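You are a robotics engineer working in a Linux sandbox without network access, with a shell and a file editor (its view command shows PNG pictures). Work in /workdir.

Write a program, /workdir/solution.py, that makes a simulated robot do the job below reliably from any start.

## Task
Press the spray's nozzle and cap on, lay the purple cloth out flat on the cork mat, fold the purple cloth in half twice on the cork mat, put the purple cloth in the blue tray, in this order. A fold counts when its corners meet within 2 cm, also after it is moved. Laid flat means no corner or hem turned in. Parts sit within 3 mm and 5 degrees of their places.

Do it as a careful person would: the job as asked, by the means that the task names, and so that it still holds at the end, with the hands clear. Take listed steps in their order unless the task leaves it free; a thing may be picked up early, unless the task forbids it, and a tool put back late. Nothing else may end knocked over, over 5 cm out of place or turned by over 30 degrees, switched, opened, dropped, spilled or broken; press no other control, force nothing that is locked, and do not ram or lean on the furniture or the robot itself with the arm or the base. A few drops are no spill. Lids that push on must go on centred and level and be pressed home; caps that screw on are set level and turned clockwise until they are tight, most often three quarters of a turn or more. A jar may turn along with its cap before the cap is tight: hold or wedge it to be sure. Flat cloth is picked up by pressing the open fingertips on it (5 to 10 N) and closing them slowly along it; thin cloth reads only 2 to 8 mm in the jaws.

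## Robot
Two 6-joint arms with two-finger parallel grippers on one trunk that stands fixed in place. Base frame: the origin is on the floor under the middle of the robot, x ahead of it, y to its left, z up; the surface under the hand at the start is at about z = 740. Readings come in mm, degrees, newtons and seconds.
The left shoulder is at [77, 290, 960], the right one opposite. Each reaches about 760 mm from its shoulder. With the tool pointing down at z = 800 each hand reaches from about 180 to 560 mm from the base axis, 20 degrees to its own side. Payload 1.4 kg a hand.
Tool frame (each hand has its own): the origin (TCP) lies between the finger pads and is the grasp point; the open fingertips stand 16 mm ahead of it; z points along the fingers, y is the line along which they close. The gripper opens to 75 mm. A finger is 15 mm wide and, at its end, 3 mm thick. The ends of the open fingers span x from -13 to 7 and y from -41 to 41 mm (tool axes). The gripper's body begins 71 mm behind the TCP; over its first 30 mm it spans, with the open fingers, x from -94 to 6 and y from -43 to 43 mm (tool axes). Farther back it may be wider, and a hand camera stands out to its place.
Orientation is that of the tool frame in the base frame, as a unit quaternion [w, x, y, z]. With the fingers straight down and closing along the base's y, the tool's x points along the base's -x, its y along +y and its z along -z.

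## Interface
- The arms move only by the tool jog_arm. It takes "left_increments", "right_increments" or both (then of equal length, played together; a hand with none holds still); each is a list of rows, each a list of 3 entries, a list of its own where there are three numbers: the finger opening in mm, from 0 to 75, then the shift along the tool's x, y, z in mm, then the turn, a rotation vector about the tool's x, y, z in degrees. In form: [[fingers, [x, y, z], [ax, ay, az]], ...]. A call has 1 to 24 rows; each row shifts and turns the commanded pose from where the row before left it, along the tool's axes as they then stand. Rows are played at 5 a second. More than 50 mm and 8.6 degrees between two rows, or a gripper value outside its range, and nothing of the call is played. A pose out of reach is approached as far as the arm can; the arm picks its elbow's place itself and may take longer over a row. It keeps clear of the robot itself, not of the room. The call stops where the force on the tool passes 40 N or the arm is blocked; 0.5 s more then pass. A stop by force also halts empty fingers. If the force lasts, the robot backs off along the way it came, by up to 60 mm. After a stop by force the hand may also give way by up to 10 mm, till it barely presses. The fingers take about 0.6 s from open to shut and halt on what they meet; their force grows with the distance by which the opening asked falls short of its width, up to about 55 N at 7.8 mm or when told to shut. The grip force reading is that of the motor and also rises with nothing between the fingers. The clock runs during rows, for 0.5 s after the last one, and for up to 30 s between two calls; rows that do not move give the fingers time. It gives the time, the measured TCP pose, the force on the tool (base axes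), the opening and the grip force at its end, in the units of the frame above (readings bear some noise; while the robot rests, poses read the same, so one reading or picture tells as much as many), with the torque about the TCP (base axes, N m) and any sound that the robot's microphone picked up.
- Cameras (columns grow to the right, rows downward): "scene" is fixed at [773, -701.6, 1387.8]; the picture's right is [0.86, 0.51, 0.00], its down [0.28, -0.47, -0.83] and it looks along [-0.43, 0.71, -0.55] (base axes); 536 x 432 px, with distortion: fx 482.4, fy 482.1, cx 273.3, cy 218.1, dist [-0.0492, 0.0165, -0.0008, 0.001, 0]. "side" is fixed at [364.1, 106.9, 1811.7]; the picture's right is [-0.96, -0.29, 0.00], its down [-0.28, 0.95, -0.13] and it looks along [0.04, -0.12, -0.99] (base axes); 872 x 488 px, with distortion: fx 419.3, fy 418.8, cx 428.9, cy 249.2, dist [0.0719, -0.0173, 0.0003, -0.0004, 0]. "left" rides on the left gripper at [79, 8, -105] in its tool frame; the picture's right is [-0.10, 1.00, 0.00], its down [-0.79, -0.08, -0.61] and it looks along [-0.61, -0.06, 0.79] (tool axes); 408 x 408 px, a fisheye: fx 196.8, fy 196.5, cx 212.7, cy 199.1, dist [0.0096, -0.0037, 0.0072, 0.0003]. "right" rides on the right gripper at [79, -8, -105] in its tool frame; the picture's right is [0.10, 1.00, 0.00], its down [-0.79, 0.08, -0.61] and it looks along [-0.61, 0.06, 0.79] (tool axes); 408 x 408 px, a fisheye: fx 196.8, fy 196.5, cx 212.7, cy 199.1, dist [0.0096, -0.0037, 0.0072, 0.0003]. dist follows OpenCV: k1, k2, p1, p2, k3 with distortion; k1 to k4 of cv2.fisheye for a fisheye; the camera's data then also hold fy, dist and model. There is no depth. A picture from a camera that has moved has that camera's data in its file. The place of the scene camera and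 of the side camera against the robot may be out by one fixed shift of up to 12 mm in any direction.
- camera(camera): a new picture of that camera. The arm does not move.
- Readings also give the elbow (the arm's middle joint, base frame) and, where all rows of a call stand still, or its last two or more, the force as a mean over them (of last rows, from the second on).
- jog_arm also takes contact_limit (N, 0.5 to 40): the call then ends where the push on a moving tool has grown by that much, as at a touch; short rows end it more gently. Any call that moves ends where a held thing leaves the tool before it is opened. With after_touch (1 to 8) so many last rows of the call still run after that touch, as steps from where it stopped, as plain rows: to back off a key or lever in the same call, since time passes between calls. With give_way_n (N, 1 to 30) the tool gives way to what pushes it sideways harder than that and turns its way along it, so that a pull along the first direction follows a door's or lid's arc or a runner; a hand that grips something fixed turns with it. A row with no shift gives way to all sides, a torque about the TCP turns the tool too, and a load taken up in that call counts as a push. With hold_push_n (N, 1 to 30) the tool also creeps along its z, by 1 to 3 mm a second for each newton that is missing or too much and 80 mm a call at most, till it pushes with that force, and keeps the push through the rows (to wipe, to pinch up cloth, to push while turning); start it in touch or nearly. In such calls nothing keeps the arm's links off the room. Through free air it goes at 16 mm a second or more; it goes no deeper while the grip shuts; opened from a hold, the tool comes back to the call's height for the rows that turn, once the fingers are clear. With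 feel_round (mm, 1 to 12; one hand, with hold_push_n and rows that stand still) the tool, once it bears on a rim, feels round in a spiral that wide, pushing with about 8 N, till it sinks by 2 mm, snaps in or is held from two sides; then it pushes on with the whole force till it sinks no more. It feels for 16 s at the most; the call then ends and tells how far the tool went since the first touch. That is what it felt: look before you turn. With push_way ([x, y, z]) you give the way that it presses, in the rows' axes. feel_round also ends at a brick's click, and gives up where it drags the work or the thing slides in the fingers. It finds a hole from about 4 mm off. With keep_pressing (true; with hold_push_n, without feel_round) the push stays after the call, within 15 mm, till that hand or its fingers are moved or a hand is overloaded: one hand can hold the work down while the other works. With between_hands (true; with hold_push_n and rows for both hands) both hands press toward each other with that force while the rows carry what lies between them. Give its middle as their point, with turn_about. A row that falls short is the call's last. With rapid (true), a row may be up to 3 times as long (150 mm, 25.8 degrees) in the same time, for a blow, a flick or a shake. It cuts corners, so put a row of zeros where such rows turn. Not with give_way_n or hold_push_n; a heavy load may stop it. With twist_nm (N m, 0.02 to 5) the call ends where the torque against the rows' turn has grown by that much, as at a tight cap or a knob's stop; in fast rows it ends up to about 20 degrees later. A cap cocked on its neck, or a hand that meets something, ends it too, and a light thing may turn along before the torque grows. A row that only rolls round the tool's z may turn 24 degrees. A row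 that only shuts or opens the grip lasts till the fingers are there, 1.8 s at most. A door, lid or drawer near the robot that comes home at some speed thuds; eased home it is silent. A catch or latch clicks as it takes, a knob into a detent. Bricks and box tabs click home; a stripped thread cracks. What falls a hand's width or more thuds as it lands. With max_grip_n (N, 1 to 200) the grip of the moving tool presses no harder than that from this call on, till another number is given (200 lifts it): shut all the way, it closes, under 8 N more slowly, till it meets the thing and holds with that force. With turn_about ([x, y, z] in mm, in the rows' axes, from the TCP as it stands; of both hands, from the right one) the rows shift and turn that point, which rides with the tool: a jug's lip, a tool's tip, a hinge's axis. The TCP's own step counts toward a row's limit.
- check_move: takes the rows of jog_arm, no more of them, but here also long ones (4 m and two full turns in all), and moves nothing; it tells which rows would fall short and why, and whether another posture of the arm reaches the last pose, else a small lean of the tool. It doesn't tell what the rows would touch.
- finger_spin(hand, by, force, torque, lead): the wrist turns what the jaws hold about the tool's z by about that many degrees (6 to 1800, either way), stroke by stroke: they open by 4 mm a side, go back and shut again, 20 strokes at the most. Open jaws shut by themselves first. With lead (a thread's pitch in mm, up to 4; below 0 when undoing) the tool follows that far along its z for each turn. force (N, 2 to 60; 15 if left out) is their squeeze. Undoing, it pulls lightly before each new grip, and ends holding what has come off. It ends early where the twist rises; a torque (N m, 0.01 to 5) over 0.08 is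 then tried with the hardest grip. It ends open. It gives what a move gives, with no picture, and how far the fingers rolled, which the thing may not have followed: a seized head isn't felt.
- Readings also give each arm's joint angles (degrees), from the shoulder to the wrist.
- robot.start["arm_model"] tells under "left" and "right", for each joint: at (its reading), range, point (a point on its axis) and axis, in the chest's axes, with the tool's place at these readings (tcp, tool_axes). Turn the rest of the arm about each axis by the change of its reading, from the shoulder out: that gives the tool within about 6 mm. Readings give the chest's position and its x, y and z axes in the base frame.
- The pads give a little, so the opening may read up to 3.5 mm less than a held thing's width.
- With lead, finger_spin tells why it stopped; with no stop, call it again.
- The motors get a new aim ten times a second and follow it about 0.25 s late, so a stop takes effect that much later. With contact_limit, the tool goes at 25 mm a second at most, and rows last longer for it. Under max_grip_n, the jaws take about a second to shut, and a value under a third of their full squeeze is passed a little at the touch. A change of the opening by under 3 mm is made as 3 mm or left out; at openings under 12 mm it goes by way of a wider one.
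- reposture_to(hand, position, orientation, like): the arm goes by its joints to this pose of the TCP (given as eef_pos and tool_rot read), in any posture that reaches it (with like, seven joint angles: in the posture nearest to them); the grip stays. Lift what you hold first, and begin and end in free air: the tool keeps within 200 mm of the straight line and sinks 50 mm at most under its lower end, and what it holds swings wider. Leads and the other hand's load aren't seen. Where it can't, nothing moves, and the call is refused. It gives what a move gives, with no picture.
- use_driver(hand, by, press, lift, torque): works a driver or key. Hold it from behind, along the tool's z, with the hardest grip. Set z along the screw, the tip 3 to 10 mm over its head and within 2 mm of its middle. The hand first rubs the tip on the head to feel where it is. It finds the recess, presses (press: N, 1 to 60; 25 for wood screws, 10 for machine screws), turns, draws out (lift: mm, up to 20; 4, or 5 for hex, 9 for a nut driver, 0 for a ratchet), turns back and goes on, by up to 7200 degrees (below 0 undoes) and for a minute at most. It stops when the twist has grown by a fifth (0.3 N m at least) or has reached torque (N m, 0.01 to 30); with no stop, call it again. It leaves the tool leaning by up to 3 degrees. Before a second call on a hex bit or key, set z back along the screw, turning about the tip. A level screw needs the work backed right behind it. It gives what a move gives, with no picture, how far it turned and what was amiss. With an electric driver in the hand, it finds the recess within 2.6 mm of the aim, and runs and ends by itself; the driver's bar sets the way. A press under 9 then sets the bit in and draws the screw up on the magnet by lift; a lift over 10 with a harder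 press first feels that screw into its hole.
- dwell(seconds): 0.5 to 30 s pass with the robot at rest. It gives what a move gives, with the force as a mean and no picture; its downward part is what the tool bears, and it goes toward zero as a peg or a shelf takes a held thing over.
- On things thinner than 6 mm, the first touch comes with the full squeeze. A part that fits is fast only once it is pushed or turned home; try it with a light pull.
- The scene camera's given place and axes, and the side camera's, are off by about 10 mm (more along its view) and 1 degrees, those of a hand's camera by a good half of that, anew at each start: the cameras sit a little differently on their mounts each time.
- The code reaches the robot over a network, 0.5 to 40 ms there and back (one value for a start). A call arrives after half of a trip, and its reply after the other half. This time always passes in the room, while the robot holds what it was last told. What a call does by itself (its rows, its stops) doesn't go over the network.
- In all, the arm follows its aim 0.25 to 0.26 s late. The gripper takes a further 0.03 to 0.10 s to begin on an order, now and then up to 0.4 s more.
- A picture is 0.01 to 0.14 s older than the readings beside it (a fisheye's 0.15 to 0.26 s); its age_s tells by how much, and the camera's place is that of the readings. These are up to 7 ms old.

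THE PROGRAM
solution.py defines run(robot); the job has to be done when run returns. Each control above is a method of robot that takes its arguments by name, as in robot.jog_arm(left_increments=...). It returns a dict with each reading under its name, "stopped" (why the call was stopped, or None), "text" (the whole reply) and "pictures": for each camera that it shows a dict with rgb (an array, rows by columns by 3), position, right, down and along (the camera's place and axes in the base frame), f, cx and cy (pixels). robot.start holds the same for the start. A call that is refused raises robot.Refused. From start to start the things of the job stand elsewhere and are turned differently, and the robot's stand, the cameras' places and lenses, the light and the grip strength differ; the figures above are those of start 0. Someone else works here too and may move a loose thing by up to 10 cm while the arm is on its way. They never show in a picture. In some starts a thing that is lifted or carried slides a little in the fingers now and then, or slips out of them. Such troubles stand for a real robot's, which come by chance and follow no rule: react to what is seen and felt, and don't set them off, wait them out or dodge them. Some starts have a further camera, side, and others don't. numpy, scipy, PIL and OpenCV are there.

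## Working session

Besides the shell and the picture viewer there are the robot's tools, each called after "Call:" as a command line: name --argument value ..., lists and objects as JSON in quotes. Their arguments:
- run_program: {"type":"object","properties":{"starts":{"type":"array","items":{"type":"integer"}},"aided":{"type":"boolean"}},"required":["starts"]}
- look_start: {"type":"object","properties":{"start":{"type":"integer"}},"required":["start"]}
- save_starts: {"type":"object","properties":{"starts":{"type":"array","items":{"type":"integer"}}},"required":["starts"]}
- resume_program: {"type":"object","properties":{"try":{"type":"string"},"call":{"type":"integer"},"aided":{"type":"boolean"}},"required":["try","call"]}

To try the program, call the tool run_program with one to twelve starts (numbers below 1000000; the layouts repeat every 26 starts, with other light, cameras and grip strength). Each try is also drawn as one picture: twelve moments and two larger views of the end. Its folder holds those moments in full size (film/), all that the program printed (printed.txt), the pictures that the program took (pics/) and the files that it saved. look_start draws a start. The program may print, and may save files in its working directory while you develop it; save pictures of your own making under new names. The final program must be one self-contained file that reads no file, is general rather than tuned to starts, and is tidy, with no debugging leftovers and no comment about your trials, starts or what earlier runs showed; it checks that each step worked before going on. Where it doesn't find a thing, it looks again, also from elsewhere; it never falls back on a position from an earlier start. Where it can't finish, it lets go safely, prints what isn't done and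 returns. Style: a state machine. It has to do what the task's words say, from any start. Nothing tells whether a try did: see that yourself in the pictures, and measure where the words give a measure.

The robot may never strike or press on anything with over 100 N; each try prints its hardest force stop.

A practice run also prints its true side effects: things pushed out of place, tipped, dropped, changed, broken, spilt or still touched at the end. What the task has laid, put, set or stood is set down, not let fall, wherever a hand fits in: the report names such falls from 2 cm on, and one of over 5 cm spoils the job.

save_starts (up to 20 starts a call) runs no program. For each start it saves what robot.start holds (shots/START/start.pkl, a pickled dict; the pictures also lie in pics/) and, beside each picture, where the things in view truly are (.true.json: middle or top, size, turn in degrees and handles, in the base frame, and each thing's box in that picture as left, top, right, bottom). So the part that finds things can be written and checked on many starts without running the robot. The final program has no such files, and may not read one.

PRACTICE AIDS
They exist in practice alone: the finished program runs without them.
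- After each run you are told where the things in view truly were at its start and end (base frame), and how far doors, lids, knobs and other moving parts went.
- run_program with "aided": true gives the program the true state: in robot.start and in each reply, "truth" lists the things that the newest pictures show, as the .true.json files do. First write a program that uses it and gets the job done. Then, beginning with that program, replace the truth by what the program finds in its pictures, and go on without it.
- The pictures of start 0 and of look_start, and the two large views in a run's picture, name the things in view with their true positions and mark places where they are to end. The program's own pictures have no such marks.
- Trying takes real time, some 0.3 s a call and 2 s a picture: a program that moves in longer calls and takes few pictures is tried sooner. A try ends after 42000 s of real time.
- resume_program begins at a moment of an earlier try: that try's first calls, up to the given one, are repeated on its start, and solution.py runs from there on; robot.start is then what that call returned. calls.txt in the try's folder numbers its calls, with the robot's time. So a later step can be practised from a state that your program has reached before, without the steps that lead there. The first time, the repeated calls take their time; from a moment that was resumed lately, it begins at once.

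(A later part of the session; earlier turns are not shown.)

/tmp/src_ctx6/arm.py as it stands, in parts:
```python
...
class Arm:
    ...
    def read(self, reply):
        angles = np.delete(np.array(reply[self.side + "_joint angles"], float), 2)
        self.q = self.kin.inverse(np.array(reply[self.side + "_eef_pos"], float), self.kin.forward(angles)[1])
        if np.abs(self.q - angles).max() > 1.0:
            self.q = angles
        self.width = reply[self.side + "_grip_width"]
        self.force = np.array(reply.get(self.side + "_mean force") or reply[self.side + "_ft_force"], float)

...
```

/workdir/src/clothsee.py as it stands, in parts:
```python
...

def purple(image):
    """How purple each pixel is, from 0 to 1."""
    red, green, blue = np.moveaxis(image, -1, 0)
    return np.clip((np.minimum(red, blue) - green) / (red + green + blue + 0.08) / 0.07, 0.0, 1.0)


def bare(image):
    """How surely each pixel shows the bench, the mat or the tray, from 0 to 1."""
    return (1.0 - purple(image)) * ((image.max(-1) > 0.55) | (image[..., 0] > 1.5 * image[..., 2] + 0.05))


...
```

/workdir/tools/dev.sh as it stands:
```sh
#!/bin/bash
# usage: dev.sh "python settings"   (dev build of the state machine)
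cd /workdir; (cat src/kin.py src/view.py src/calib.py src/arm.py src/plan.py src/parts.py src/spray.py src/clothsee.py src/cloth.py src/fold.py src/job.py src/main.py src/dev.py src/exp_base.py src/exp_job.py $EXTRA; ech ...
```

```bash
cd /workdir; cat src/arm.py src/plan.py
```

```text
# ---------------------------------------------------------------- arms

class Failed(Exception):
    """A step did not work; the message says what was seen or felt."""


class GiveUp(Exception):
    """The job cannot be finished; the message says why."""


def path(start, end, step=30.0, turn=7.0):
    """Evenly spaced poses on the straight way from one pose to another, without the first."""
    spin = to_rotvec(start[1].T @ end[1])
    count = int(np.ceil(max(1.0, norm(end[0] - start[0]) / step, norm(spin) / turn)))
    return [(start[0] + (end[0] - start[0]) * k / count, start[1] @ from_rotvec(spin * k / count))
            for k in range(1, count + 1)]


class Arm:
    """One arm. Its point and axes are the true pose of the tool, as far as the model knows it."""

    LINK_GIVE = vec(0.04, 0.04, 0.05, 0.5, 0.7, 0.7)
    MOTOR_GIVE = vec(0.15, 0.125, 0.125, 1.8, 2.2, 2.5)

    def __init__(self, rig, side, start):
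        self.rig, self.side = rig, side
        self.kin = Kinematics(start["arm_model"][side], start["chest position"])
        self.read(start)
        camera = View(start["pictures"][side])
        point, axes = self.aim = self.kin.forward(self.q)
        self.model = TrueArm(self.kin, (axes.T @ (camera.origin - point), axes.T @ camera.axes))
        self.grip = min(self.width, OPEN)
        self.held, self.unloaded = None, []

    def read(self, reply):
        angles = np.delete(np.array(reply[self.side + "_joint angles"], float), 2)
        self.q = self.kin.inverse(np.array(reply[self.side + "_eef_pos"], float), self.kin.forward(angles)[1])
        if np.abs(self.q - angles).max() > 1.0:
            self.q = angles
        self.width = reply[self.side + "_grip_width"]
        self.force = np.array(reply.get(self.side + "_mean force") or reply[self.side + "_ft_force"], float)

    @property
    def pose(self):
        return self.model.tool(self.q)

    @property
    def point(self):
        return self.pose[0]

    @property
    def axes(self):
        return self.pose[1]

    @property
    def aimed(self):
        """The true pose that the motors are told to hold."""
        return self.model.tool(self.kin.inverse(*self.aim))

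    def resync(self, lost, exact=False):
        """Keep the notion of the commanded pose near the measured one: stops and limits change it."""
        point, axes = self.kin.forward(self.q)
        miss, turn = point - self.aim[0], to_rotvec(self.aim[1].T @ axes)
        share = 1.0 if lost else 0.0 if exact else 1.0 if norm(miss) > 20.0 or norm(turn) > 6.0 else 0.15
        self.aim = self.aim[0] + share * miss, self.aim[1] @ from_rotvec(share * turn)

    def margin(self, point, axes):
        return self.kin.margin(self.model.joints(point, axes))

    def rows(self, poses, grips):
        """Rows that take the commanded pose through true poses, and the commanded pose after each."""
        rows, aims = [], [self.aim]
        for pose, grip in zip(poses, grips):
            point, axes = aims[-1]
            goal = aims[-1] if pose is None else self.kin.forward(self.model.joints(*pose))
            shift, turn = axes.T @ (goal[0] - point), to_rotvec(axes.T @ goal[1])
            shift, turn = shift / max(1.0, norm(shift) / 49.0), turn / max(1.0, norm(turn) / 8.5)
            rows.append([float(np.clip(grip, 0.0, OPEN)), shift.tolist(), turn.tolist()])
            aims.append((point + axes @ shift, axes @ from_rotvec(turn)))
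        return rows, aims[1:]

    def play(self, poses, grips=None, **options):
        return self.rig.play({self: poses}, None if grips is None else {self: grips}, **options)

    def move(self, point, axes=None, step=30.0, grip=None, **options):
        start = self.aimed
        poses = path(start, (np.asarray(point, float), start[1] if axes is None else axes), step)
        return self.play(poses, None if grip is None else [grip] * len(poses), **options)

    def shift(self, by, **options):
        return self.move(self.aimed[0] + by, **options)

    def sink(self, goal, axes, most=3.0, step=2.5, onward=False):
        """Go straight down to a point in short steps, or till the push passes most (N), gives way or something snaps.

        Under a push the soft joints would swing the tool aside, so the command leads against that.
        It starts in free air unless it goes onward from a touch. Returns the push, the height and whether it snapped."""
        self.unloaded = self.unloaded if onward else []
        point, push, peak, snapped = self.point, 3.0 * onward, 0.0, False
        for _ in range(70):
            give = vec(0.0, 0.0, -np.clip(point[2] - goal[2], 0.5, step), 0.0, 0.0, 0.0)
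            if push:
                give = self.kin.deflection(self.q, self.LINK_GIVE + self.MOTOR_GIVE)
                give *= -min(3.0, 4.0 / give[2])
            lean = to_rotvec(axes @ self.axes.T) - self.kin.deflection(self.q, self.LINK_GIVE)[3:] * push
            lean *= 0.25 * (norm(lean) > 1.5)
            aside = at_height(goal - point, 0.0) * (0.8 if push else 0.45)
            aimed = self.aimed
            stopped = self.play([(aimed[0] + give[:3] + aside, from_rotvec(give[3:] + lean) @ aimed[1]), None, None], exact=True)
            recent = self.unloaded[-8:] or [self.force[2]]
            push = self.force[2] - np.median(recent)
            if push < np.clip(np.ptp(recent) + 1.5, 3.0, 6.0):
                self.unloaded.append(self.force[2])
                push = 0.0
            point = self.point + self.kin.deflection(self.q, self.LINK_GIVE)[:3] * push
            peak, snapped = max(peak, push), "snap" in str(self.rig.reply.get("heard"))
            log('      sink', round(push, 1), point - goal, self.force, snapped)
            if snapped or stopped or push > most or peak > max(push + 6.0, 9.0) or point[2] < goal[2] + 0.4:
                break
            if push and norm((point - goal)[:2]) > 7.0:
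                break
        return push, point[2], snapped

    def fingers(self, opening, rows=1, **options):
        openings = np.linspace(min(self.width, OPEN), opening, rows + 1)[1:]
        return self.play([None] * rows, openings, **options)

    def glimpse(self):
        """The hand camera's view, placed by the arm's model alone: best for seeing things against the hand."""
        self.play([None] * 2)
        view = View(self.rig.picture(self.side))
        view.origin, view.axes = self.model.camera(self.q)
        return view

    def look(self):
        """The hand camera's view, placed by the mat. A view from a new posture also refines the model."""
        view = self.glimpse()
        if all(np.abs(pose[0] - self.q).max() > 5.0 for pose in self.model.poses):
            self.model.learn(view, self.q, self.width, self.rig.mat)
        view.origin, view.axes = self.model.camera(self.q)
        self.rig.mat.locate(view, (0.25, 1.5))
        return view


class Rig:
    """The robot: both arms and the fixed cameras."""

    def __init__(self, robot):
        self.robot = robot
        self.left, self.right = self.arms = [Arm(self, side, robot.start) for side in ("left", "right")]
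        self.fixed = {name: None for name in ("scene", "side") if name in robot.start["pictures"]}
        self.mat = self.tray = None
        self.posts = {}

    def picture(self, name):
        return self.robot.camera(camera=name)["pictures"][name]

    def look(self, name):
        """A fixed camera's view, placed by the mat the first time that it shows the mat well."""
        view = View(self.picture(name))
        if self.fixed[name] is not None:
            view.origin, view.axes = self.fixed[name]
        elif self.mat.locate(view, (1.0, 15.0)) is not None:
            self.fixed[name] = view.origin, view.axes
        view.placed = self.fixed[name] is not None
        return view

    def play(self, poses, grips=None, exact=False, **options):
        """Play poses (None: stay) and openings for one arm or both. Returns why it stopped, if it did."""
        grips = grips or {}
        count = max(len(p) for p in poses.values())
        plans = {}
        for arm, way in poses.items():
            openings = list(grips.get(arm, [arm.grip]))
            plans[arm] = arm.rows(list(way) + [None] * (count - len(way)), openings + openings[-1:] * count)
        for first in range(0, count, 24):
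            rows = {arm.side + "_increments": plan[0][first:first + 24] for arm, plan in plans.items()}
            self.reply = self.robot.jog_arm(**rows, **options)
            for arm in self.arms:
                arm.read(self.reply)
            for arm, (played, aims) in plans.items():
                last = min(first + 24, count) - 1
                arm.grip, arm.aim = played[last][0], aims[last]
                arm.resync(bool(self.reply["stopped"]) or "hold_push_n" in options, exact)
            if self.reply["stopped"]:
                return self.reply["stopped"]
        return None


# ---------------------------------------------------------------- choosing postures

PAD = vec(2.0, 0.0, 16.0)
HAND_BALLS = np.array([[-14, 20, -25, 14], [-40, 22, -55, 20], [-76, 34, -90, 22], [-20, 34, -90, 22],
                       [-26, 72, -118, 18], [-66, 58, -118, 18]], float)
HAND_BALLS = np.vstack([HAND_BALLS, HAND_BALLS * [1, -1, 1, 1],
                        [[-44, 0, -150, 48], [-52, 0, -200, 64], [40, 0, -135, 14], [80, 0, -104, 22]]])
BALL_RADII = np.concatenate([HAND_BALLS[:, 3], [40.0, 36.0, 36.0, 36.0, 50.0, 62.0]])
CHEST_X, CHEST_TOP = 165.0, 960.0
# Room round the mat that is not the job's (low and high corner): wall, parts board, repair stand, leaflet.
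KEEP_OUT = np.array([[[-900, 480, 0], [900, 900, 2000]], [[-85, -500, 0], [135, -328, 757]],
                     [[-85, -900, 0], [135, -500, 782]], [[162, -900, 0], [360, -353, 1005]]], float)
YAWS, TILTS = (grid.ravel() for grid in np.meshgrid(np.arange(-180.0, 180.0, 7.5), np.arange(-20.0, 76.0, 5.0)))
POSTURES = tool_axes(YAWS, TILTS)
EASINGS = np.array([from_rotvec([x, y, 0.0]) @ rot(2, z) for x in range(-70, 71, 10) for y in range(-70, 71, 10)
                    for z in (-90, -65, -45, -30, -15, 0, 15, 30, 45, 65, 90) if np.hypot(x, y) < 75.0])


def angle_between(a, b):
    return np.degrees(np.arccos(np.clip(((a * b).sum((-1, -2)) - 1.0) / 2.0, -1.0, 1.0)))


def lowest_tip(axes):
    """How far the fingertips reach below the TCP."""
    return -axes[..., 2, 2] * 16.0 + np.maximum(-axes[..., 2, 0] * 7.0, axes[..., 2, 0] * 13.0)


def tip_pose(tip, axes, pad=PAD):
    """The pose that puts a spot of the pads over a point and the fingertips' lowest corner at its height."""
    point = tip - axes @ pad
    point[..., 2] = tip[..., 2] + lowest_tip(axes)
    return point, axes


def tip_of(pose):
    return at_height(pose[0] + pose[1] @ PAD, pose[0][2] - lowest_tip(pose[1]))


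def balls(arm, point, axes):
    """Centres of balls that cover the hand and the forearm."""
    _, elbow, wrist, hand = arm.kin.chain(arm.kin.inverse(point, axes))[:4]
    links = [elbow + (wrist - elbow) * share for share in (0.0, 0.25, 0.5, 0.75, 1.0)] + [(wrist + hand) / 2]
    return np.concatenate([point[..., None, :] + HAND_BALLS[:, :3] @ np.swapaxes(axes, -1, -2), np.stack(links, -2)], -2)


def gap(first, second):
    """The least distance between two sets of balls."""
    squares = (first ** 2).sum(-1)[..., None] + (second ** 2).sum(-1)[..., None, :] - 2.0 * first @ np.swapaxes(second, -1, -2)
    return (np.sqrt(np.abs(squares)) - BALL_RADII[:, None] - BALL_RADII).min((-1, -2))


def headroom(centres, rig, posts=None):
    """The least distance of balls from the bench, the chest, the room kept out of, the tray's rim and upright posts."""
    x, y, z = np.moveaxis(centres, -1, 0)
    chest = np.hypot(np.maximum(x - CHEST_X, 0.0), np.maximum(z - CHEST_TOP, 0.0))
    room = np.minimum(z - TABLE_Z, chest)
    local = np.concatenate([rig.mat.local(centres), z[..., None]], -1)
    for low, high in KEEP_OUT:
        room = np.minimum(room, norm(np.maximum(np.maximum(low - local, local - high), 0.0)))
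    if rig.tray is not None:
        beside = np.abs(np.abs(rig.tray.local(centres)).max(-1) - Tray.HALF)
        room = np.minimum(room, np.hypot(np.maximum(beside - 3.0, 0.0), np.maximum(z - Tray.RIM, 0.0)))
    for place, radius, top in (rig.posts if posts is None else posts).values():
        beside = np.maximum(norm(centres[..., :2] - place[:2]) - radius, 0.0)
        room = np.minimum(room, np.hypot(beside, np.maximum(z - top, 0.0)))
    return (room - BALL_RADII).min(-1)


def strain(arm, point, axes, lifts=(0.0,), spare=3.0, posts=None):
    """A cost for what poses lack of reach and room, also when lifted; 1000 or more if they cannot be taken."""
    cost = 0.0
    for lift in lifts:
        margin = arm.margin(point + UP * lift, axes)
        room = headroom(balls(arm, point + UP * lift, axes), arm.rig, posts)
        cost = cost + 1000.0 * (margin < spare) + 4.0 * np.maximum(8.0 - margin, 0.0)
        cost = cost + 1000.0 * (room < 2.0) + 2.0 * np.maximum(12.0 - room, 0.0)
    return cost


def best_postures(tips, options, costs, lifts=(0.0,)):
    """The cheapest of each arm's options for its fingertips' spot that keep the arms apart, and the cost of them all."""
    arms = list(tips)
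    costs = [costs[arm] + strain(arm, *tip_pose(tips[arm], options[arm]), lifts) for arm in arms]
    order = [np.argsort(cost)[:150] for cost in costs]
    if len(arms) == 1:
        return {arms[0]: options[arms[0]][order[0][0]]}, costs[0].min()
    first, second = (balls(arm, *tip_pose(tips[arm], options[arm][best])) for arm, best in zip(arms, order))
    apart = gap(first[:, None], second[None])
    total = costs[0][order[0]][:, None] + costs[1][order[1]] + 1000.0 * (apart < 30.0) + 4.0 * np.maximum(60.0 - apart, 0.0)
    picks = np.unravel_index(total.argmin(), total.shape)
    return {arm: options[arm][best[pick]] for arm, best, pick in zip(arms, order, picks)}, total.min()


def home(arm):
    """A pose at the arm's own side, clear of the work."""
    return vec(300.0, 290.0 * arm.kin.sign, 1030.0), tool_axes(0.0, 5.0)


def joint_ways(ends, step=35.0):
    """Poses for each arm between two sets of joint angles, in equal numbers of rows, kept from dipping to the bench."""
    for count in range(1, 200):
        ways = {arm: arm.model.tool(a + (b - a) * np.linspace(0, 1, count + 1)[:, None]) for arm, (a, b) in ends.items()}
        if all(norm(np.diff(points, axis=0)).max() < step and angle_between(axes[1:], axes[:-1]).max() < 7.5
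               for points, axes in ways.values()):
            break
    for points, _ in ways.values():
        points[:, 2] = np.maximum(points[:, 2], min(points[0, 2], points[-1, 2], MAT_Z + 110.0))
    return ways


def glide(rig, goals, grips=None):
    """Move hands through free air by their joints, by the shortest route that keeps them clear."""
    now = {arm: arm.kin.inverse(*arm.aim) for arm in rig.arms}
    end = {arm: arm.model.joints(*goals[arm]) if arm in goals else now[arm] for arm in rig.arms}
    rest = {arm: arm.model.joints(*home(arm)) for arm in rig.arms}
    stops = {arm: [(now[arm], now[arm]), (end[arm], end[arm]), (now[arm], end[arm])]
             + [(rest[arm], rest[arm]), (rest[arm], end[arm]), (now[arm], rest[arm])] * (arm in goals) for arm in rig.arms}
    routes = [[now, end]] + [[now, *({rig.left: a, rig.right: b} for a, b in zip(left, right)), end]
                             for left in stops[rig.left] for right in stops[rig.right]]
    best = None
    for route in sorted(routes, key=lambda r: sum(max(np.abs(a[arm] - b[arm]).max() for arm in a) for a, b in zip(r, r[1:]))):
        legs = [joint_ways({arm: (a[arm], b[arm]) for arm in a}) for a, b in zip(route, route[1:])
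                if any(a[arm] is not b[arm] for arm in a)]
        if not legs:
            return None
        ways = {arm: [np.concatenate([leg[arm][k][1:] for leg in legs]) for k in (0, 1)] for arm in rig.arms}
        covers = [balls(arm, *ways[arm]) for arm in rig.arms]
        room = np.min([gap(*covers) - 35.0] + [headroom(cover, rig) for arm, cover in zip(rig.arms, covers) if arm in goals], 0)
        lack = min(15.0, room[0], room[-1]) - 1.0 - room.min()
        if best is None or lack < best[0]:
            best = lack, ways
        if lack <= 0.0:
            break
    if best[0] > 15.0:
        raise Failed("there is no clear way for the arms")
    return rig.play({arm: list(zip(*best[1][arm])) for arm in goals}, grips)


def plan_carry(starts, ways, wishes, step=22.0):
    """Poses that lead fingertips along ways together, each hand as near as it can be to the axes wished for, and their cost."""
    last, poses, worst = starts, {arm: [] for arm in ways}, 0.0
    for k in range(len(next(iter(ways.values())))):
        tips = {arm: way[k] for arm, way in ways.items()}
        options = {arm: EASINGS @ wishes[arm][k] for arm in ways}
        costs = {arm: angle_between(EASINGS, np.eye(3)) + angle_between(options[arm], last[arm][1]) ** 2 / 60.0 for arm in ways}
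        postures, cost = best_postures(tips, options, costs)
        goals, worst = {arm: tip_pose(tips[arm], postures[arm]) for arm in ways}, max(worst, cost)
        count = max(len(path(last[arm], goals[arm], step)) for arm in ways)
        for arm in ways:
            start, spin = tip_of(last[arm]), to_rotvec(last[arm][1].T @ postures[arm])
            poses[arm] += [tip_pose(start + (tips[arm] - start) * share, last[arm][1] @ from_rotvec(spin * share))
                           for share in np.arange(1, count + 1) / count]
        last = goals
    return poses, worst
```

```bash
cd /workdir; cat src/dev.py src/exp_base.py src/exp_job.py; cat src/view.py
```

```text
import types,pickle,os,io,builtins,traceback
np.set_printoptions(precision=1,suppress=True,linewidth=160)
_log=open('dev.txt','w')
NCALL=[0];CALLS=[]
def log(*a):
    builtins.print(f'[{NCALL[0]}]',*[np.round(x,2) if isinstance(x,float) else x for x in a],file=_log,flush=True)
class Wrap:
    def __init__(s,robot): s.r=robot;s.start=robot.start;s.Refused=robot.Refused;s.truth={};s.note(robot.start);s.pics=[];s.rig=None
    def note(s,r):
        for t in r.get('truth') or []:
            if 'centre' in t or t['name'] not in s.truth: s.truth[t['name']]=t
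    def __getattr__(s,n):
        def f(**k):
            r=getattr(s.r,n)(**k);NCALL[0]+=1;s.note(r)
            if n!='camera': CALLS.append((NCALL[0],n,k,{a:b for a,b in r.items() if a not in('pictures','truth','text')}))
            if r.get('stopped'): log('STOP',n,r['stopped'])
            for l in r.get('text','').split('\n'):
                if l and not l.startswith(('t:','left_','right_','chest','left joints','right joints','stopped in row','stops so far','hardest press')) and n!='camera': log('TEXT',l[:300])
            return r
        return f
SHOTS=[]
_View=View
class View(_View):
    def __init__(s,p):
        super().__init__(p); s.pic=p; s.n=NCALL[0]; s.tag=''
        w=W[0]
        if w is not None:
            s.truth=dict(w.truth)
            if w.rig is not None and w.rig.mat is not None: s.arms={a.side:(a.pose,a.width,a.q,a.model.camera_mount()) for a in w.rig.arms}
        SHOTS.append(s)
        if len(SHOTS)>12: SHOTS[-12]=types.SimpleNamespace(**{k:v for k,v in SHOTS[-12].__dict__.items() if k!='image' and (k!='pic' or SHOTS[-12].tag or globals().get('ALLSHOTS'))})
W=[None]
def dump():
    rig=W[0].rig
    pickle.dump(({a:b for a,b in W[0].start.items() if a not in('pictures','truth','text')},CALLS),open('calls.pkl','wb'))
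    pickle.dump(dict(mat=(rig.mat.centre,rig.mat.axes) if rig and rig.mat else None,shots=[{k:v for k,v in s.__dict__.items() if k in('pic','n','tag','truth','arms','origin','axes','mount')} for s in SHOTS if s.tag or globals().get('ALLSHOTS')]),open('shots.pkl','wb'))
def T(name):
    return [t for n,t in W[0].truth.items() if name in n][0]
def world(p):
    m=W[0].rig.mat
    return m.centre+(np.array(p,float)-MATTRUE[0])@m.axes.T
MATTRUE=[None]
class _P(pickle.Pickler):
    def persistent_id(s,o): return 'robot' if o is W[0] else None
    def reducer_override(s,o):
        if isinstance(o,type) and globals().get(o.__name__) is o and o.__name__ in MINE: return _cls,(o.__name__,)
        return NotImplemented
def _cls(n): return globals()[n]
def _enc(o,seen):
    if o is W[0]: return ('@robot',)
    if isinstance(o,type): return ('@cls',o.__name__)
    if type(o).__name__ in MINE:
        if id(o) in seen: return ('@ref',id(o))
        seen.add(id(o)); return ('@obj',type(o).__name__,id(o),_enc({k:v for k,v in o.__dict__.items() if k not in('reply','pic','truth','seen','arms0','recheck')},seen))
    if isinstance(o,dict): return ('@dict',[(_enc(k,seen),_enc(v,seen)) for k,v in o.items()])
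    if isinstance(o,list): return [_enc(v,seen) for v in o]
    if isinstance(o,tuple): return ('@tup',[_enc(v,seen) for v in o])
    return o
def _dec(o,seen):
    if isinstance(o,list): return [_dec(v,seen) for v in o]
    if isinstance(o,tuple):
        if o[0]=='@robot': return W[0]
        if o[0]=='@cls': return globals()[o[1]]
        if o[0]=='@ref': return seen[o[1]]
        if o[0]=='@tup': return tuple(_dec(v,seen) for v in o[1])
        if o[0]=='@dict': return {_dec(k,seen):_dec(v,seen) for k,v in o[1]}
        x=seen[o[2]]=object.__new__(globals()[o[1]]);x.__dict__.update(_dec(o[3],seen));return x
    return o
class _Mine:
    def __contains__(s,n): return isinstance(globals().get(n),type) and getattr(globals()[n],'__module__','')==Rig.__module__ and n!='Wrap'
MINE=_Mine()
def checkpoint(name,extra=None):
    rig=W[0].rig
    rig.left.play([None])
    W[0].truth['@last']={k:v for k,v in LAST.items() if k in('prs','before')}
    pickle.dump((_enc((rig,extra),set()),NCALL[0],MATTRUE[0],W[0].truth),open(f'ck_{rig.reply["t"]:.1f}.pkl','wb'))
    log('CHECKPOINT',name,'t',rig.reply['t'],'call',NCALL[0])
def begin(robot):
    W[0]=w=Wrap(robot)
    if robot.start['t']>0:
        import glob
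        fs=sorted(glob.glob(f'/workdir/runs/*/ck_{robot.start["t"]:.1f}.pkl'))
        for f in fs[::-1]:
            st,NCALL[0],MATTRUE[0],tr=pickle.load(open(f,'rb'))
            rig,extra=_dec(st,{})
            if norm(rig.right.kin.forward(rig.right.q)[0]-robot.start['right_eef_pos'])<1.5: break
        else: raise SystemExit('no checkpoint '+str(fs))
        w.truth={**tr,**w.truth};LAST.update(tr.get('@last',{}));w.rig=rig;[a.resync(False) for a in rig.arms];rig.reply=robot.start
        return rig,extra
    if 'cork mat' in w.truth: MATTRUE[0]=np.array(w.truth['cork mat']['top'])
    return None,None
def run(robot):
    rig,extra=begin(robot)
    try: experiment(W[0],rig,extra)
    except Exception:
        log(traceback.format_exc()); builtins.print('EXC',traceback.format_exc()[-100:])
    finally: dump()
import random
def tc(): return np.array([world(c) for c in T('cloth')['own_corners']])
def yt(A): return int(heading(-A[:,0])),int(round(np.degrees(np.arcsin(-A[2,0]))))
def spy(tag):
    if MATTRUE[0] is None or not globals().get('SPY'): return
    W[0].rig.look('scene').tag=tag; log('   spy',tag,[(int(norm(tc()-tip_of(a.pose)).argmin()),ints(min(tc()-tip_of(a.pose),key=norm)),a.width) for a in W[0].rig.arms],ints(tc()))
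LAST={}
import random
def LEAN():
    LAST['lean']=random.choice(globals().get('LEANS',[0.,25.])); return LAST['lean']
def before():
    if MATTRUE[0] is not None: LAST['before']=tc()
def px(plan,p): return tuple(np.int32(np.array(plan.xy.shape[:2])-1-(np.asarray(p)[:2]-plan.low))[::-1].tolist())
def save_top():
    im=LAST['im']; plan=LAST['plan']; c=LAST['c']
    u,v=px(plan,c); u=int(np.clip(u,240,im.shape[1]-240)); v=int(np.clip(v,220,im.shape[0]-220))
    out=im[v-220:v+220,u-240:u+240].copy()
    cv2.putText(out,LAST['text'],(5,432),0,.7,(0,255,255),2); cv2.imwrite(LAST['file'],out)
def mark(tips,unlike):
    for p in tips.values(): cv2.circle(LAST['im'],px(LAST['plan'],p),9,(0,255,0),2)
    LAST['text']+=f' u{unlike:.0f}'; save_top()
    if MATTRUE[0] is not None: log('   choose',round(unlike),[(int(norm(tc()-p).argmin()),int(norm(tc()-p).min())) for p in tips.values()])
def show(o,q,tag):
    plan=o.plan; view=o.views[0]
    im=np.clip(plan.of(view,view.image,745)[::-1,::-1,::-1]*190,0,255).astype(np.uint8).copy()
    for p in o.points[::4]: cv2.circle(im,px(plan,p),0,(0,255,255),-1)
    for k in o.corners: cv2.putText(im,str(int(k.angle)),px(plan,k.point-k.inward*16),0,.55,(255,255,255),1)
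    text=f'{tag} a{o.area:.2f}'
    log('   QUAD',tag,'area',round(o.area,3),'sides',q.sides,'gaps',q.gaps,'wob',round(q.wobble,1))
    if MATTRUE[0] is not None:
        C=tc(); t=T('cloth'); text+=f" o{t['lies_open']}"
        for i,p in enumerate(C):
            cv2.circle(im,px(plan,p),4,(0,0,255),-1);cv2.putText(im,f'{i}:{int(p[2]-743)}',px(plan,p+[-16,0,0]),0,.55,(0,0,255),1)
        log('   TRUE',tag,t['lies_open'],'top',t['top_z'],'sides',norm(C-np.roll(C,-1,0)).round(),'z',(C[:,2]-743).round())
        if tag=='fold1' and 'before' in LAST:
            B=LAST['before']; far=np.argsort(-B[:,0]); prs=[(i,min(far[2:],key=lambda j:abs(B[j,1]-B[i,1]))) for i in sorted(far[:2],key=lambda i:-B[i,1])]
            LAST['m1']=max(norm(C[i]-C[j]) for i,j in prs); LAST['prs']=prs; log('   MISS1',ints(prs),[ints(C[i]-C[j]) for i,j in prs])
            text+=' m'+str([int(norm(C[i]-C[j])) for i,j in prs])
        if tag in('fold2','tray') and 'prs' in LAST:
            (a,b),(c,d)=LAST['prs']; m=int(norm(C[:,None]-C).max())
            log('   MISS2',tag,'max',m,'first',[ints(C[i]-C[j]) for i,j in LAST['prs']],'second',[ints(C[i]-C[j]) for i,j in ((c,a),(d,b))])
            text+=f' m{m}'; LAST['m2']=m
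    LAST.update(im=im,plan=plan,text=text,c=o.centre,file=f'top_{NCALL[0]:04d}.png'); save_top()
    for v in o.views: v.tag='survey_'+tag
    closeups(q,tag)
PAR=dict(want1=0.,want2=0.,g3=0.,short=170.,long=30.,quarter=180.,skew=0.,taut=0,ease=-3.)
PROFS=dict(old=[(35.,30.),(0.,14.)],high=[(24.,75.),(7.,32.),(0.,12.)])
BASE=dict(jaws='t',jw=.3,depth=26.,open=44.,prof=PROFS['high'],ease=-3.)
PAR.update(BASE)
def draw(what,good=True):
    c=random.choice; v={}
    if not globals().get('DRAW'): return
    if what=='spread':
        PAR.update(BASE)
        if good:
            v=dict(c([dict(jaws='t',depth=26.,open=44.),dict(jaws='t',depth=20.,open=36.),dict(jaws='y',depth=24.,open=38.,jw=1.),dict(jaws='r',depth=26.,open=40.,jw=1.)]),p=c(['old','high','high']),ease=c([-8.,-3.]))
            PAR['prof']=PROFS[v['p']]
    if what=='fold1': v=dict(taut=c([0,-3.]),ease=-3.,want1=c([0.,4.]))
    if what=='fold2': v=dict(skew=c([0.,8.,16.]),want2=4.)
    PAR.update(v); log('DRAW',what,v)
def ints(a): return str(np.round(a).astype(int).tolist()).replace(' ','')
def truehalves(arm,way):
    if MATTRUE[0] is None: return ''
    d=tc()-tip_of(arm.pose); return ints(d@way)+ints(d@np.cross(way,UP))
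def rel(tag,arms,way,wish):
    if MATTRUE[0] is None or not globals().get('SPY'): return
    v=W[0].rig.look('scene'); v.tag=tag; d=tc()-at_height(np.mean([tip_of(a.pose) for a in arms],0),743)
    log('   ',tag,int(angle_between(arms[0].axes,wish)),'along',ints(d@way),'out',ints(d@np.cross(way,UP)),'z',ints(d[:,2]),'w',[a.width for a in arms])
def closeup(arm,point,yaw,tag):
    pts=at_height(point,787.)+45*np.stack([np.cos(np.radians(YAWS)),np.sin(np.radians(YAWS)),0*YAWS],-1)
    cost=np.abs(wrap(YAWS-yaw))+2*np.abs(TILTS-20)+strain(arm,pts,POSTURES,(0.,60.)); k=cost.argmin()
    if cost[k]>1000: return log('   no closeup')
    other=[a for a in arm.rig.arms if a is not arm][0]
    glide(arm.rig,{arm:(pts[k]+UP*70,POSTURES[k]),other:home(other)}); arm.move(pts[k],POSTURES[k]); v=arm.look(); v.tag='close_'+tag; arm.shift(UP*70)
def closeups(q,tag):
    rig=W[0].rig
    if not globals().get('CLOSE'): return
    if tag=='fold1' and q.sides.min()<175:
        closeup(rig.left,q.corners[(q.corners@vec(1,1,0)).argmax()],-120,tag); closeup(rig.right,q.corners[(q.corners@vec(1,-1,0)).argmax()],120,tag)
    if tag=='fold2' and q.sides.max()<190:
        closeup(rig.right,q.corners[(q.corners@vec(1,-1,0)).argmax()],120,tag)
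def next_variant():
    for i,v in enumerate(globals().get('VARIANTS',[])):
        try: os.mkdir(f'/tmp/var_{TAG}_{i}')
        except FileExistsError: continue
        PAR.update(v); log('VARIANT',v); return
def tag(v,t): v.tag=t
def tw(n): return world(T(n)['centre'])
def st(tag,*names):
    if MATTRUE[0] is None: return
    log('   ',tag,[(n,tw(n).round(1).tolist(),T(n).get('yaw'),T(n).get('tilt')) for n in names if any(n in k for k in W[0].truth)])
def misalign(arm,held,bottle):
    if MATTRUE[0] is None: return
    believed=arm.point+arm.axes@held.centre-bottle.centre; true=tw(held.name)-tw('bottle')+UP*13.5
    e=true-believed; a=unit(np.cross(arm.axes[:,1],UP))
    log('   MISALIGN ahead',round(e@a,1),'side',round(e@arm.axes[:,1],1),'z',round(e[2],1),yt(arm.axes))
def print(*a): log('PRINT',*a)
def experiment(w,rig,extra):
    G=globals()
    if rig is None: job=Job(w); w.rig=job.rig; name='calibrate'
    else: job,name=extra
    name=(rig and G.get('FORCE')) or name
    state=getattr(job,name); next_variant()
    if not hasattr(job.rig,'tray'): job.rig.tray=None
    if rig is not None: job.recheck=job.look_at_cloth if job.rig.tray else job.locate_tray
    for a in job.rig.arms: a.__dict__.setdefault('empty',SHUT)
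    if G.get('SHUTS') and rig is None:
        for i in range(99):
            try: os.mkdir(f'/tmp/var_{TAG}_s{i}'); G['SHUT']=SHUTS[i%len(SHUTS)]; log('SHUT',SHUT); break
            except FileExistsError: pass
    if not hasattr(job,'seen'):
        job.seen=survey(job.rig) if not job.loose and name!='look_at_cloth' else None
    now=lambda: getattr(job.rig,'reply',{'t':0})['t']
    try:
        while state and state.__name__ not in STOP and now()<G.get('TMAX',400):
            log('STATE',state.__name__,now())
            try: state=state()
            except (Failed,w.Refused) as e:
                log('FAILED',e); state=None if G.get('NOREC') else job.recover
            if state and state.__name__=='find_parts' and G.get('NOSPRAY'):
                job.loose=[]; job.rig.posts={'bottle':Bottle(tw('bottle')-UP*13.5).post}; state=job.locate_tray
            if state and state.__name__=='finish' and G.get('LOOP'): log('DONE',now()); job.visits={}; state=job.start_over('again',job.open_square)
            if state and G.get('LOOP') and MATTRUE[0] is not None:
                if state.__name__=='fold_second' and LAST.get('m1',0)>20: state=job.start_over('miss1',job.open_strip)
                if state.__name__=='stow_cloth' and LAST.get('m2',0)>32: state=job.start_over('miss2',job.open_square)
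            if state and state.__name__ in CHECK: checkpoint(state.__name__,(job,state.__name__))
    except GiveUp as e: job.stand_down(e)
    log('END',now(),job.visits)

# ---------------------------------------------------------------- cameras

class View:
    """One picture with its lens and its place in the base frame."""

    def __init__(self, picture):
        self.image = balanced(np.asarray(picture["rgb"]))
        self.origin = np.array(picture["position"], float)
        axes = np.column_stack([picture["right"], picture["down"], picture["along"]])
        self.axes = Rotation.from_matrix(axes).as_matrix()
        self.focal = vec(picture["f"], picture.get("fy", picture["f"]))
        self.centre = vec(picture["cx"], picture["cy"])
        self.dist = np.array(picture.get("dist", np.zeros(5)), float)
        self.fisheye = picture.get("model") == "fisheye"

    def pixels(self, local):
        """Pixels of points given in the camera's own axes."""
        x, y, z = np.moveaxis(np.asarray(local, float), -1, 0)
        k = self.dist
        if self.fisheye:
            r = np.maximum(np.hypot(x, y), 1e-9)
            t = np.minimum(np.arctan2(r, z), 1.6)
            s = t * (1 + t * t * (k[0] + t * t * (k[1] + t * t * (k[2] + t * t * k[3])))) / r
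            u, v = x * s, y * s
        else:
            z = np.maximum(z, 1e-3)
            x, y = np.clip(x / z, -1.8, 1.8), np.clip(y / z, -1.8, 1.8)
            r2 = np.minimum(x * x + y * y, 2.0)
            s = 1 + r2 * (k[0] + r2 * (k[1] + r2 * k[4]))
            u = x * s + 2 * k[2] * x * y + k[3] * (r2 + 2 * x * x)
            v = y * s + k[2] * (r2 + 2 * y * y) + 2 * k[3] * x * y
        return np.stack([u, v], -1) * self.focal + self.centre

    def local_rays(self, pixels):
        """Unit directions of pixels in the camera's own axes."""
        uv = (np.asarray(pixels, float) - self.centre) / self.focal
        k = self.dist
        if self.fisheye:
            r = np.maximum(np.linalg.norm(uv, axis=-1, keepdims=True), 1e-9)
            t = r
            for _ in range(8):
                t = r / (1 + t * t * (k[0] + t * t * (k[1] + t * t * (k[2] + t * t * k[3]))))
            return np.concatenate([uv / r * np.sin(t), np.cos(t)], -1)
        xy, one = uv, np.ones_like(uv[..., :1])
        for _ in range(8):
            xy = xy + uv - (self.pixels(np.concatenate([xy, one], -1)) - self.centre) / self.focal
        rays = np.concatenate([xy, one], -1)
        return rays / np.linalg.norm(rays, axis=-1, keepdims=True)

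    def project(self, points):
        return self.pixels((np.asarray(points, float) - self.origin) @ self.axes)

    def shows(self, pixels):
        """Whether pixels lie inside the picture and the lens's circle."""
        inside = ((pixels > 1.0) & (pixels < np.array(self.image.shape[1::-1]) - 2.0)).all(-1)
        return inside & ((norm((pixels - self.centre) / self.focal) < 1.08) | (not self.fisheye))

    def rays(self, pixels):
        return self.local_rays(pixels) @ self.axes.T

    def on_plane(self, pixels, z):
        rays = self.rays(pixels)
        return self.origin + rays * ((z - self.origin[2]) / np.minimum(rays[..., 2:], -1e-3))

    def sample(self, image, points, fill=0):
        """An image's values where a grid of base-frame points appears in it."""
        uv = self.project(points).astype(np.float32)
        return cv2.remap(image, uv[..., 0], uv[..., 1], cv2.INTER_LINEAR, borderValue=fill)
```

```bash
cd /workdir; python3 - <<'E'
s=open('src/clothsee.py').read()
old=s[s.index('def purple'):s.index('def bare')]
new='''def purple(image):
    """How purple each pixel is, from 0 to 1."""
    red, green, blue = np.moveaxis(image / (image.sum(-1, keepdims=True) + 0.08), -1, 0)
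    return np.clip(np.minimum((red + blue) / 2.0 - green, 3.0 * (np.minimum(red, blue) - green)) / 0.075, 0.0, 1.0)


'''
open('src/clothsee.py','w').write(s.replace(old,new))
E
cat tools/seq.py; cat tools/py; ls runs | tail -8; ls runs/052_start3 | head -30; cat runs/052_start3/dev.txt | tail -40 | cut -c1-260
```

```text
# usage: seq.py RUN cols width [tags regex] : tagged scene pictures (cropped about the cloth) and top views, in call order
exec(open('/workdir/tools/ck.py').read())
import re
S,mat=shots(sys.argv[1]); out=[]
for v in S:
    if v.tag and re.search(sys.argv[4] if len(sys.argv)>4 else '.',v.tag):
        if v.fisheye: out.append((v.n,cv2.resize(v.bgr[70:330,80:340],None,fx=2,fy=2,interpolation=cv2.INTER_CUBIC),v.tag)); continue
        m=purple(v.image)>.5; b=blobs(m,100)
        if not b: continue
        ys,xs=np.nonzero(b[0]); u,w=int(xs.mean()),int(ys.mean()); h=85
        im=cv2.copyMakeBorder(v.bgr,h,h,h,h,0)[w:w+2*h,u:u+2*h]; out.append((v.n,cv2.resize(im,None,fx=3,fy=3,interpolation=cv2.INTER_CUBIC),v.tag))
for f in glob.glob(glob.glob('runs/'+sys.argv[1])[0]+'/top_*.png'): out.append((int(f[-8:-4]),cv2.imread(f)[:,20:460],''))
out.sort(key=lambda o:o[0]); out=eval('out'+os.environ.get('SEL',''))
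mont([o[1] for o in out],'view/a.png',int(sys.argv[2]),int(sys.argv[3]),[f'{o[0]} {o[2]}' for o in out])
#!/bin/bash
cd /workdir; PYTHONPATH=/workdir/tools:$PYTHONPATH python3 "$@"
048_start3
048_start5
048_start6
048_start9
049_start6
050_start6
051_start3
052_start3
calls.pkl
calls.txt
ck_384.2.pkl
dev.txt
film
film.png
pics
printed.txt
shots.pkl
solution.py
top_0258.png
[219] STATE fold_first 336.9
[219]    postures [(-90, 15), (-45, 15)] 27
[223]    hover left (-90, 15) 0.0
[225]    hover right (-45, 15) 0.0
[225]    take left [1,-1,0] gap 2 [(1, '[1,3,4]')]
[225]    take right [3,6,0] gap 12 [(2, '[-3,4,1]')]
[235]     taken [('l', (-89, 15), 3.1, [(1, '[-1,5,14]')]), ('r', (-45, 15), 2.0, [(2, '[-1,2,0]')])] all [[269,143,1],[-1,132,14],[-1,-125,1],[265,-144,2]]
[237]     hang [('l', (-28, 28), 2.0, [(1, '[1,4,12]')]), ('r', (12, 27), 1.7, [(2, '[0,3,-2]')])] all [[-39,157,26],[4,134,312],[-2,-127,297],[-34,-129,18]]
[239]     turn [('l', (-27, 15), 2.0, [(1, '[-1,4,13]')]), ('r', (15, 46), 1.7, [(2, '[1,1,2]')])] all [[-194,152,6],[-1,130,143],[1,-125,134],[-191,-138,10]]
[244]    place left [-10,153,0] gap 1 [(0, '[0,3,6]')]
[244]    place right [-11,-142,0] gap 2 [(3, '[0,6,10]')]
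[244]    postures [(-28, 15), (16, 15)] 1
[251]     down [('l', (-28, 15), 2.0, [(1, '[0,3,14]'), (0, '[-24,19,-3]')]), ('r', (16, 15), 1.7, [(2, '[0,2,-1]'), (3, '[-21,-16,-3]')])] all [[-22,146,8],[2,131,25],[-2,-126,10],[-22,-143,8]]
[253] STATE check_first 379.2
[258]    QUAD fold1 area 0.48 sides [140.4 295.5 147.1 294.8] gaps [4.6 4.8 4.7 3.7] wob 5.2
[258]    TRUE fold1 0.5 top 760.0 sides [ 13. 276.  16. 291.] z [ 7. 13. 10.  7.]
[258]    MISS1 [[0,1],[3,2]] ['[-8,-8,-6]', '[16,2,-3]']
[259] CHECKPOINT fold_second t 384.2 call 259
[259] STATE fold_second 384.2
[259]    postures [(-118, 33), (61, 35)] 38
[263]    hover left (-118, 33) 0.45
[263] FAILED the cloth is not where it was seen
[263] END 389.4 {'finding the mat': 1, 'finding the tray': 1, 'laying the cloth flat': 6}
```

```bash
cd /workdir; EXTRA=src/slay.py tools/dev.sh "NOSPRAY=1;NOREC=1;TMAX=520;HANDS=('taken','down');CHECK=('stow_cloth',);STOP=('open_strip','open_square','stow_cloth');PAR['short']=190;PAR['quarter']=220;Job.on_mat=lambda s,p:True"; tail -c 400 solution.py; cat tools/force.py | head -30
```

```text
[(a.side[0],yt(a.axes),a.width,nearest(tip_of(a.pose),way)) for a in rig.arms],'all',ints((tc()-at_height(tip_of(rig.left.pose)+tip_of(rig.right.pose),1486)/2)@rot(2,heading(way))))
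def draw(*a): pass
STOP=();CHECK=()
NOSPRAY=1;NOREC=1;TMAX=520;HANDS=('taken','down');CHECK=('stow_cloth',);STOP=('open_strip','open_square','stow_cloth');PAR['short']=190;PAR['quarter']=220;Job.on_mat=lambda s,p:True
# usage: force.py layout state flat|strip|stripx|quarter [PAR overrides]  : one state against the fake robot
exec(open('/workdir/tools/fake.py').read())
import sys
print=builtins.print
def log(*a):
    if str(a[0]).strip() not in('hover','QUAD','halves','tray'): print(*[np.round(x,1) if isinstance(x,float) else x for x in a])
def rel(tag,arms,way,wish): print('   ',tag,int(angle_between(arms[0].axes,wish)),end='')
def show(*a): pass
def spy(t): pass
def mark(*a): pass
def rect(c,hx,hy,yaw=0): return (np.array([[hx,hy],[-hx,hy],[-hx,-hy],[hx,-hy]])@rot(2,yaw)[:2,:2].T+c[:2])
if len(sys.argv)>4: PAR.update(eval(sys.argv[4]))
for n in map(int,sys.argv[1].split(',')):
    f,job=make(n,[[0,0]]*4); rig=job.rig; m=rig.mat.centre; print('=====',n,m)
    f.poly=dict(flat=rect(work_place(rig)-m,148,148,2),strip=rect(vec(max(m[0]-140,355)+62,work_place(rig)[1],0)-m,73,148,-2),stripx=rect(vec(-25,0,0),148,73,-2),
      quarter=rect(vec(min(m[0],470)-20,m[1]+150,0)-62*along(105.)-m,73,73,20))[sys.argv[3]]
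    job.rig.tray=Tray(m+[195,330,0],0.); job.seen=survey(rig); step(getattr(job,sys.argv[2]))
```

Call:
resume_program --try "052_start3" --call 259 --aided true

```text
start 3: the program ran to its end; ended at 436 s after 45 calls; force stops 0; side effects: none; picture: runs/053_start3/film.png
truly, at the start (base frame, mm): screen spray bottle middle [352.0, -407.0, 797.0], turned -98.0 degrees; black spray nozzle middle [435.0, -234.0, 748.0], turned -66.0 degrees; teal spray cap middle [425.0, -281.0, 753.0], turned -25.0 degrees; purple cloth middle [435.0, 336.0, 760.0], its own corners [[512.0, 374.0, 743.0], [502.0, 288.0, 742.0], [373.0, 289.0, 741.0], [401.0, 379.0, 793.0]], 24% lying open; cork mat top [488.0, -20.0, 743.0], turned -90.0 degrees; blue tray top [683.0, 310.0, 744.0], turned -90.0 degrees; new display middle [441.0, -406.0, 755.0], turned -90.0 degrees; cracked display middle [508.0, -557.0, 775.0], turned -90.0 degrees; blue keypad cover middle [508.0, -583.0, 777.0], turned -90.0 degrees; small parts board middle [513.0, -406.0, 746.0], turned -90.0 degrees
truly, at the end (base frame, mm): screen spray bottle middle [352.0, -407.0, 797.0], turned -98.0 degrees; black spray nozzle middle [435.0, -234.0, 748.0], turned -66.0 degrees; teal spray cap middle [425.0, -281.0, 753.0], turned -25.0 degrees; purple cloth middle [419.0, 48.0, 752.0], its own corners [[370.0, -39.0, 754.0], [424.0, 81.0, 761.0], [352.0, -16.0, 744.0], [356.0, -35.0, 744.0]], 25% lying open; cork mat top [488.0, -20.0, 743.0], turned -90.0 degrees; blue tray top [683.0, 310.0, 744.0], turned -90.0 degrees; new display middle [441.0, -406.0, 755.0], turned -90.0 degrees; small parts board middle [513.0, -406.0, 746.0], turned -90.0 degrees; blue tray middle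 [683.0, 310.0, 755.0], turned -90.0 degrees
```

```bash
cd /workdir; cat runs/053_start3/dev.txt | cut -c1-330; tools/py tools/seq.py 053_start3 4 360
```

```text
[264] STATE fold_second 386.8
[264]    postures [(-118, 33), (61, 35)] 38
[268]    hover left (-118, 33) 0.0
[270]    hover right (61, 35) 0.0
[270]    take left [-3,-3,0] gap 2 []
[270]    take right [-1,2,0] gap 6 [(0, '[3,-2,7]'), (1, '[6,9,13]')]
[280]     taken [('l', (-117, 35), 2.2, []), ('r', (61, 38), 1.1, [(0, '[0,-5,11]'), (1, '[-8,16,18]')])] all [[2,-55,12],[-6,-34,19],[251,-80,3],[265,-72,8]]
[282]     hang [('l', (-73, 45), 2.2, []), ('r', (105, 35), 1.1, [(0, '[1,-6,10]'), (1, '[10,16,19]')])] all [[7,-54,310],[16,-32,319],[32,-58,37],[17,-71,28]]
[284]     turn [('l', (-71, 34), 2.2, []), ('r', (117, 42), 1.1, [(0, '[-3,-6,11]')])] all [[-5,-58,136],[24,33,74],[-189,-21,2],[-191,-41,1]]
[289]    place left [-3,77,0] gap 13 []
[289]    place right [-14,-38,0] gap 4 [(3, '[0,0,1]'), (2, '[2,20,2]')]
[289]    postures [(-75, 40), (104, 40)] 9
[296]     down [('l', (-75, 40), 2.2, []), ('r', (104, 40), 1.1, [(0, '[2,-9,10]'), (2, '[-28,6,-13]')])] all [[1,-52,24],[60,38,17],[-30,-37,1],[-29,-57,1]]
[298] STATE check_second 429.8
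[303]    QUAD fold2 area 0.24 sides [162.2 156.8 143.1 128.4] gaps [ 5.2 12.2 10.3  3.5] wob 8.0
[303]    TRUE fold2 0.25 top 773.0 sides [132. 122.  19.  18.] z [11. 18.  1.  1.]
[303]    MISS2 fold2 max 135 first ['[-54,-120,-7]', '[4,-19,0]'] second ['[-14,4,-10]', '[-72,-97,-17]']
[304] CHECKPOINT stow_cloth t 435.6 call 304
[304] END 435.6 {'finding the mat': 1, 'finding the tray': 1, 'laying the cloth flat': 6}
```

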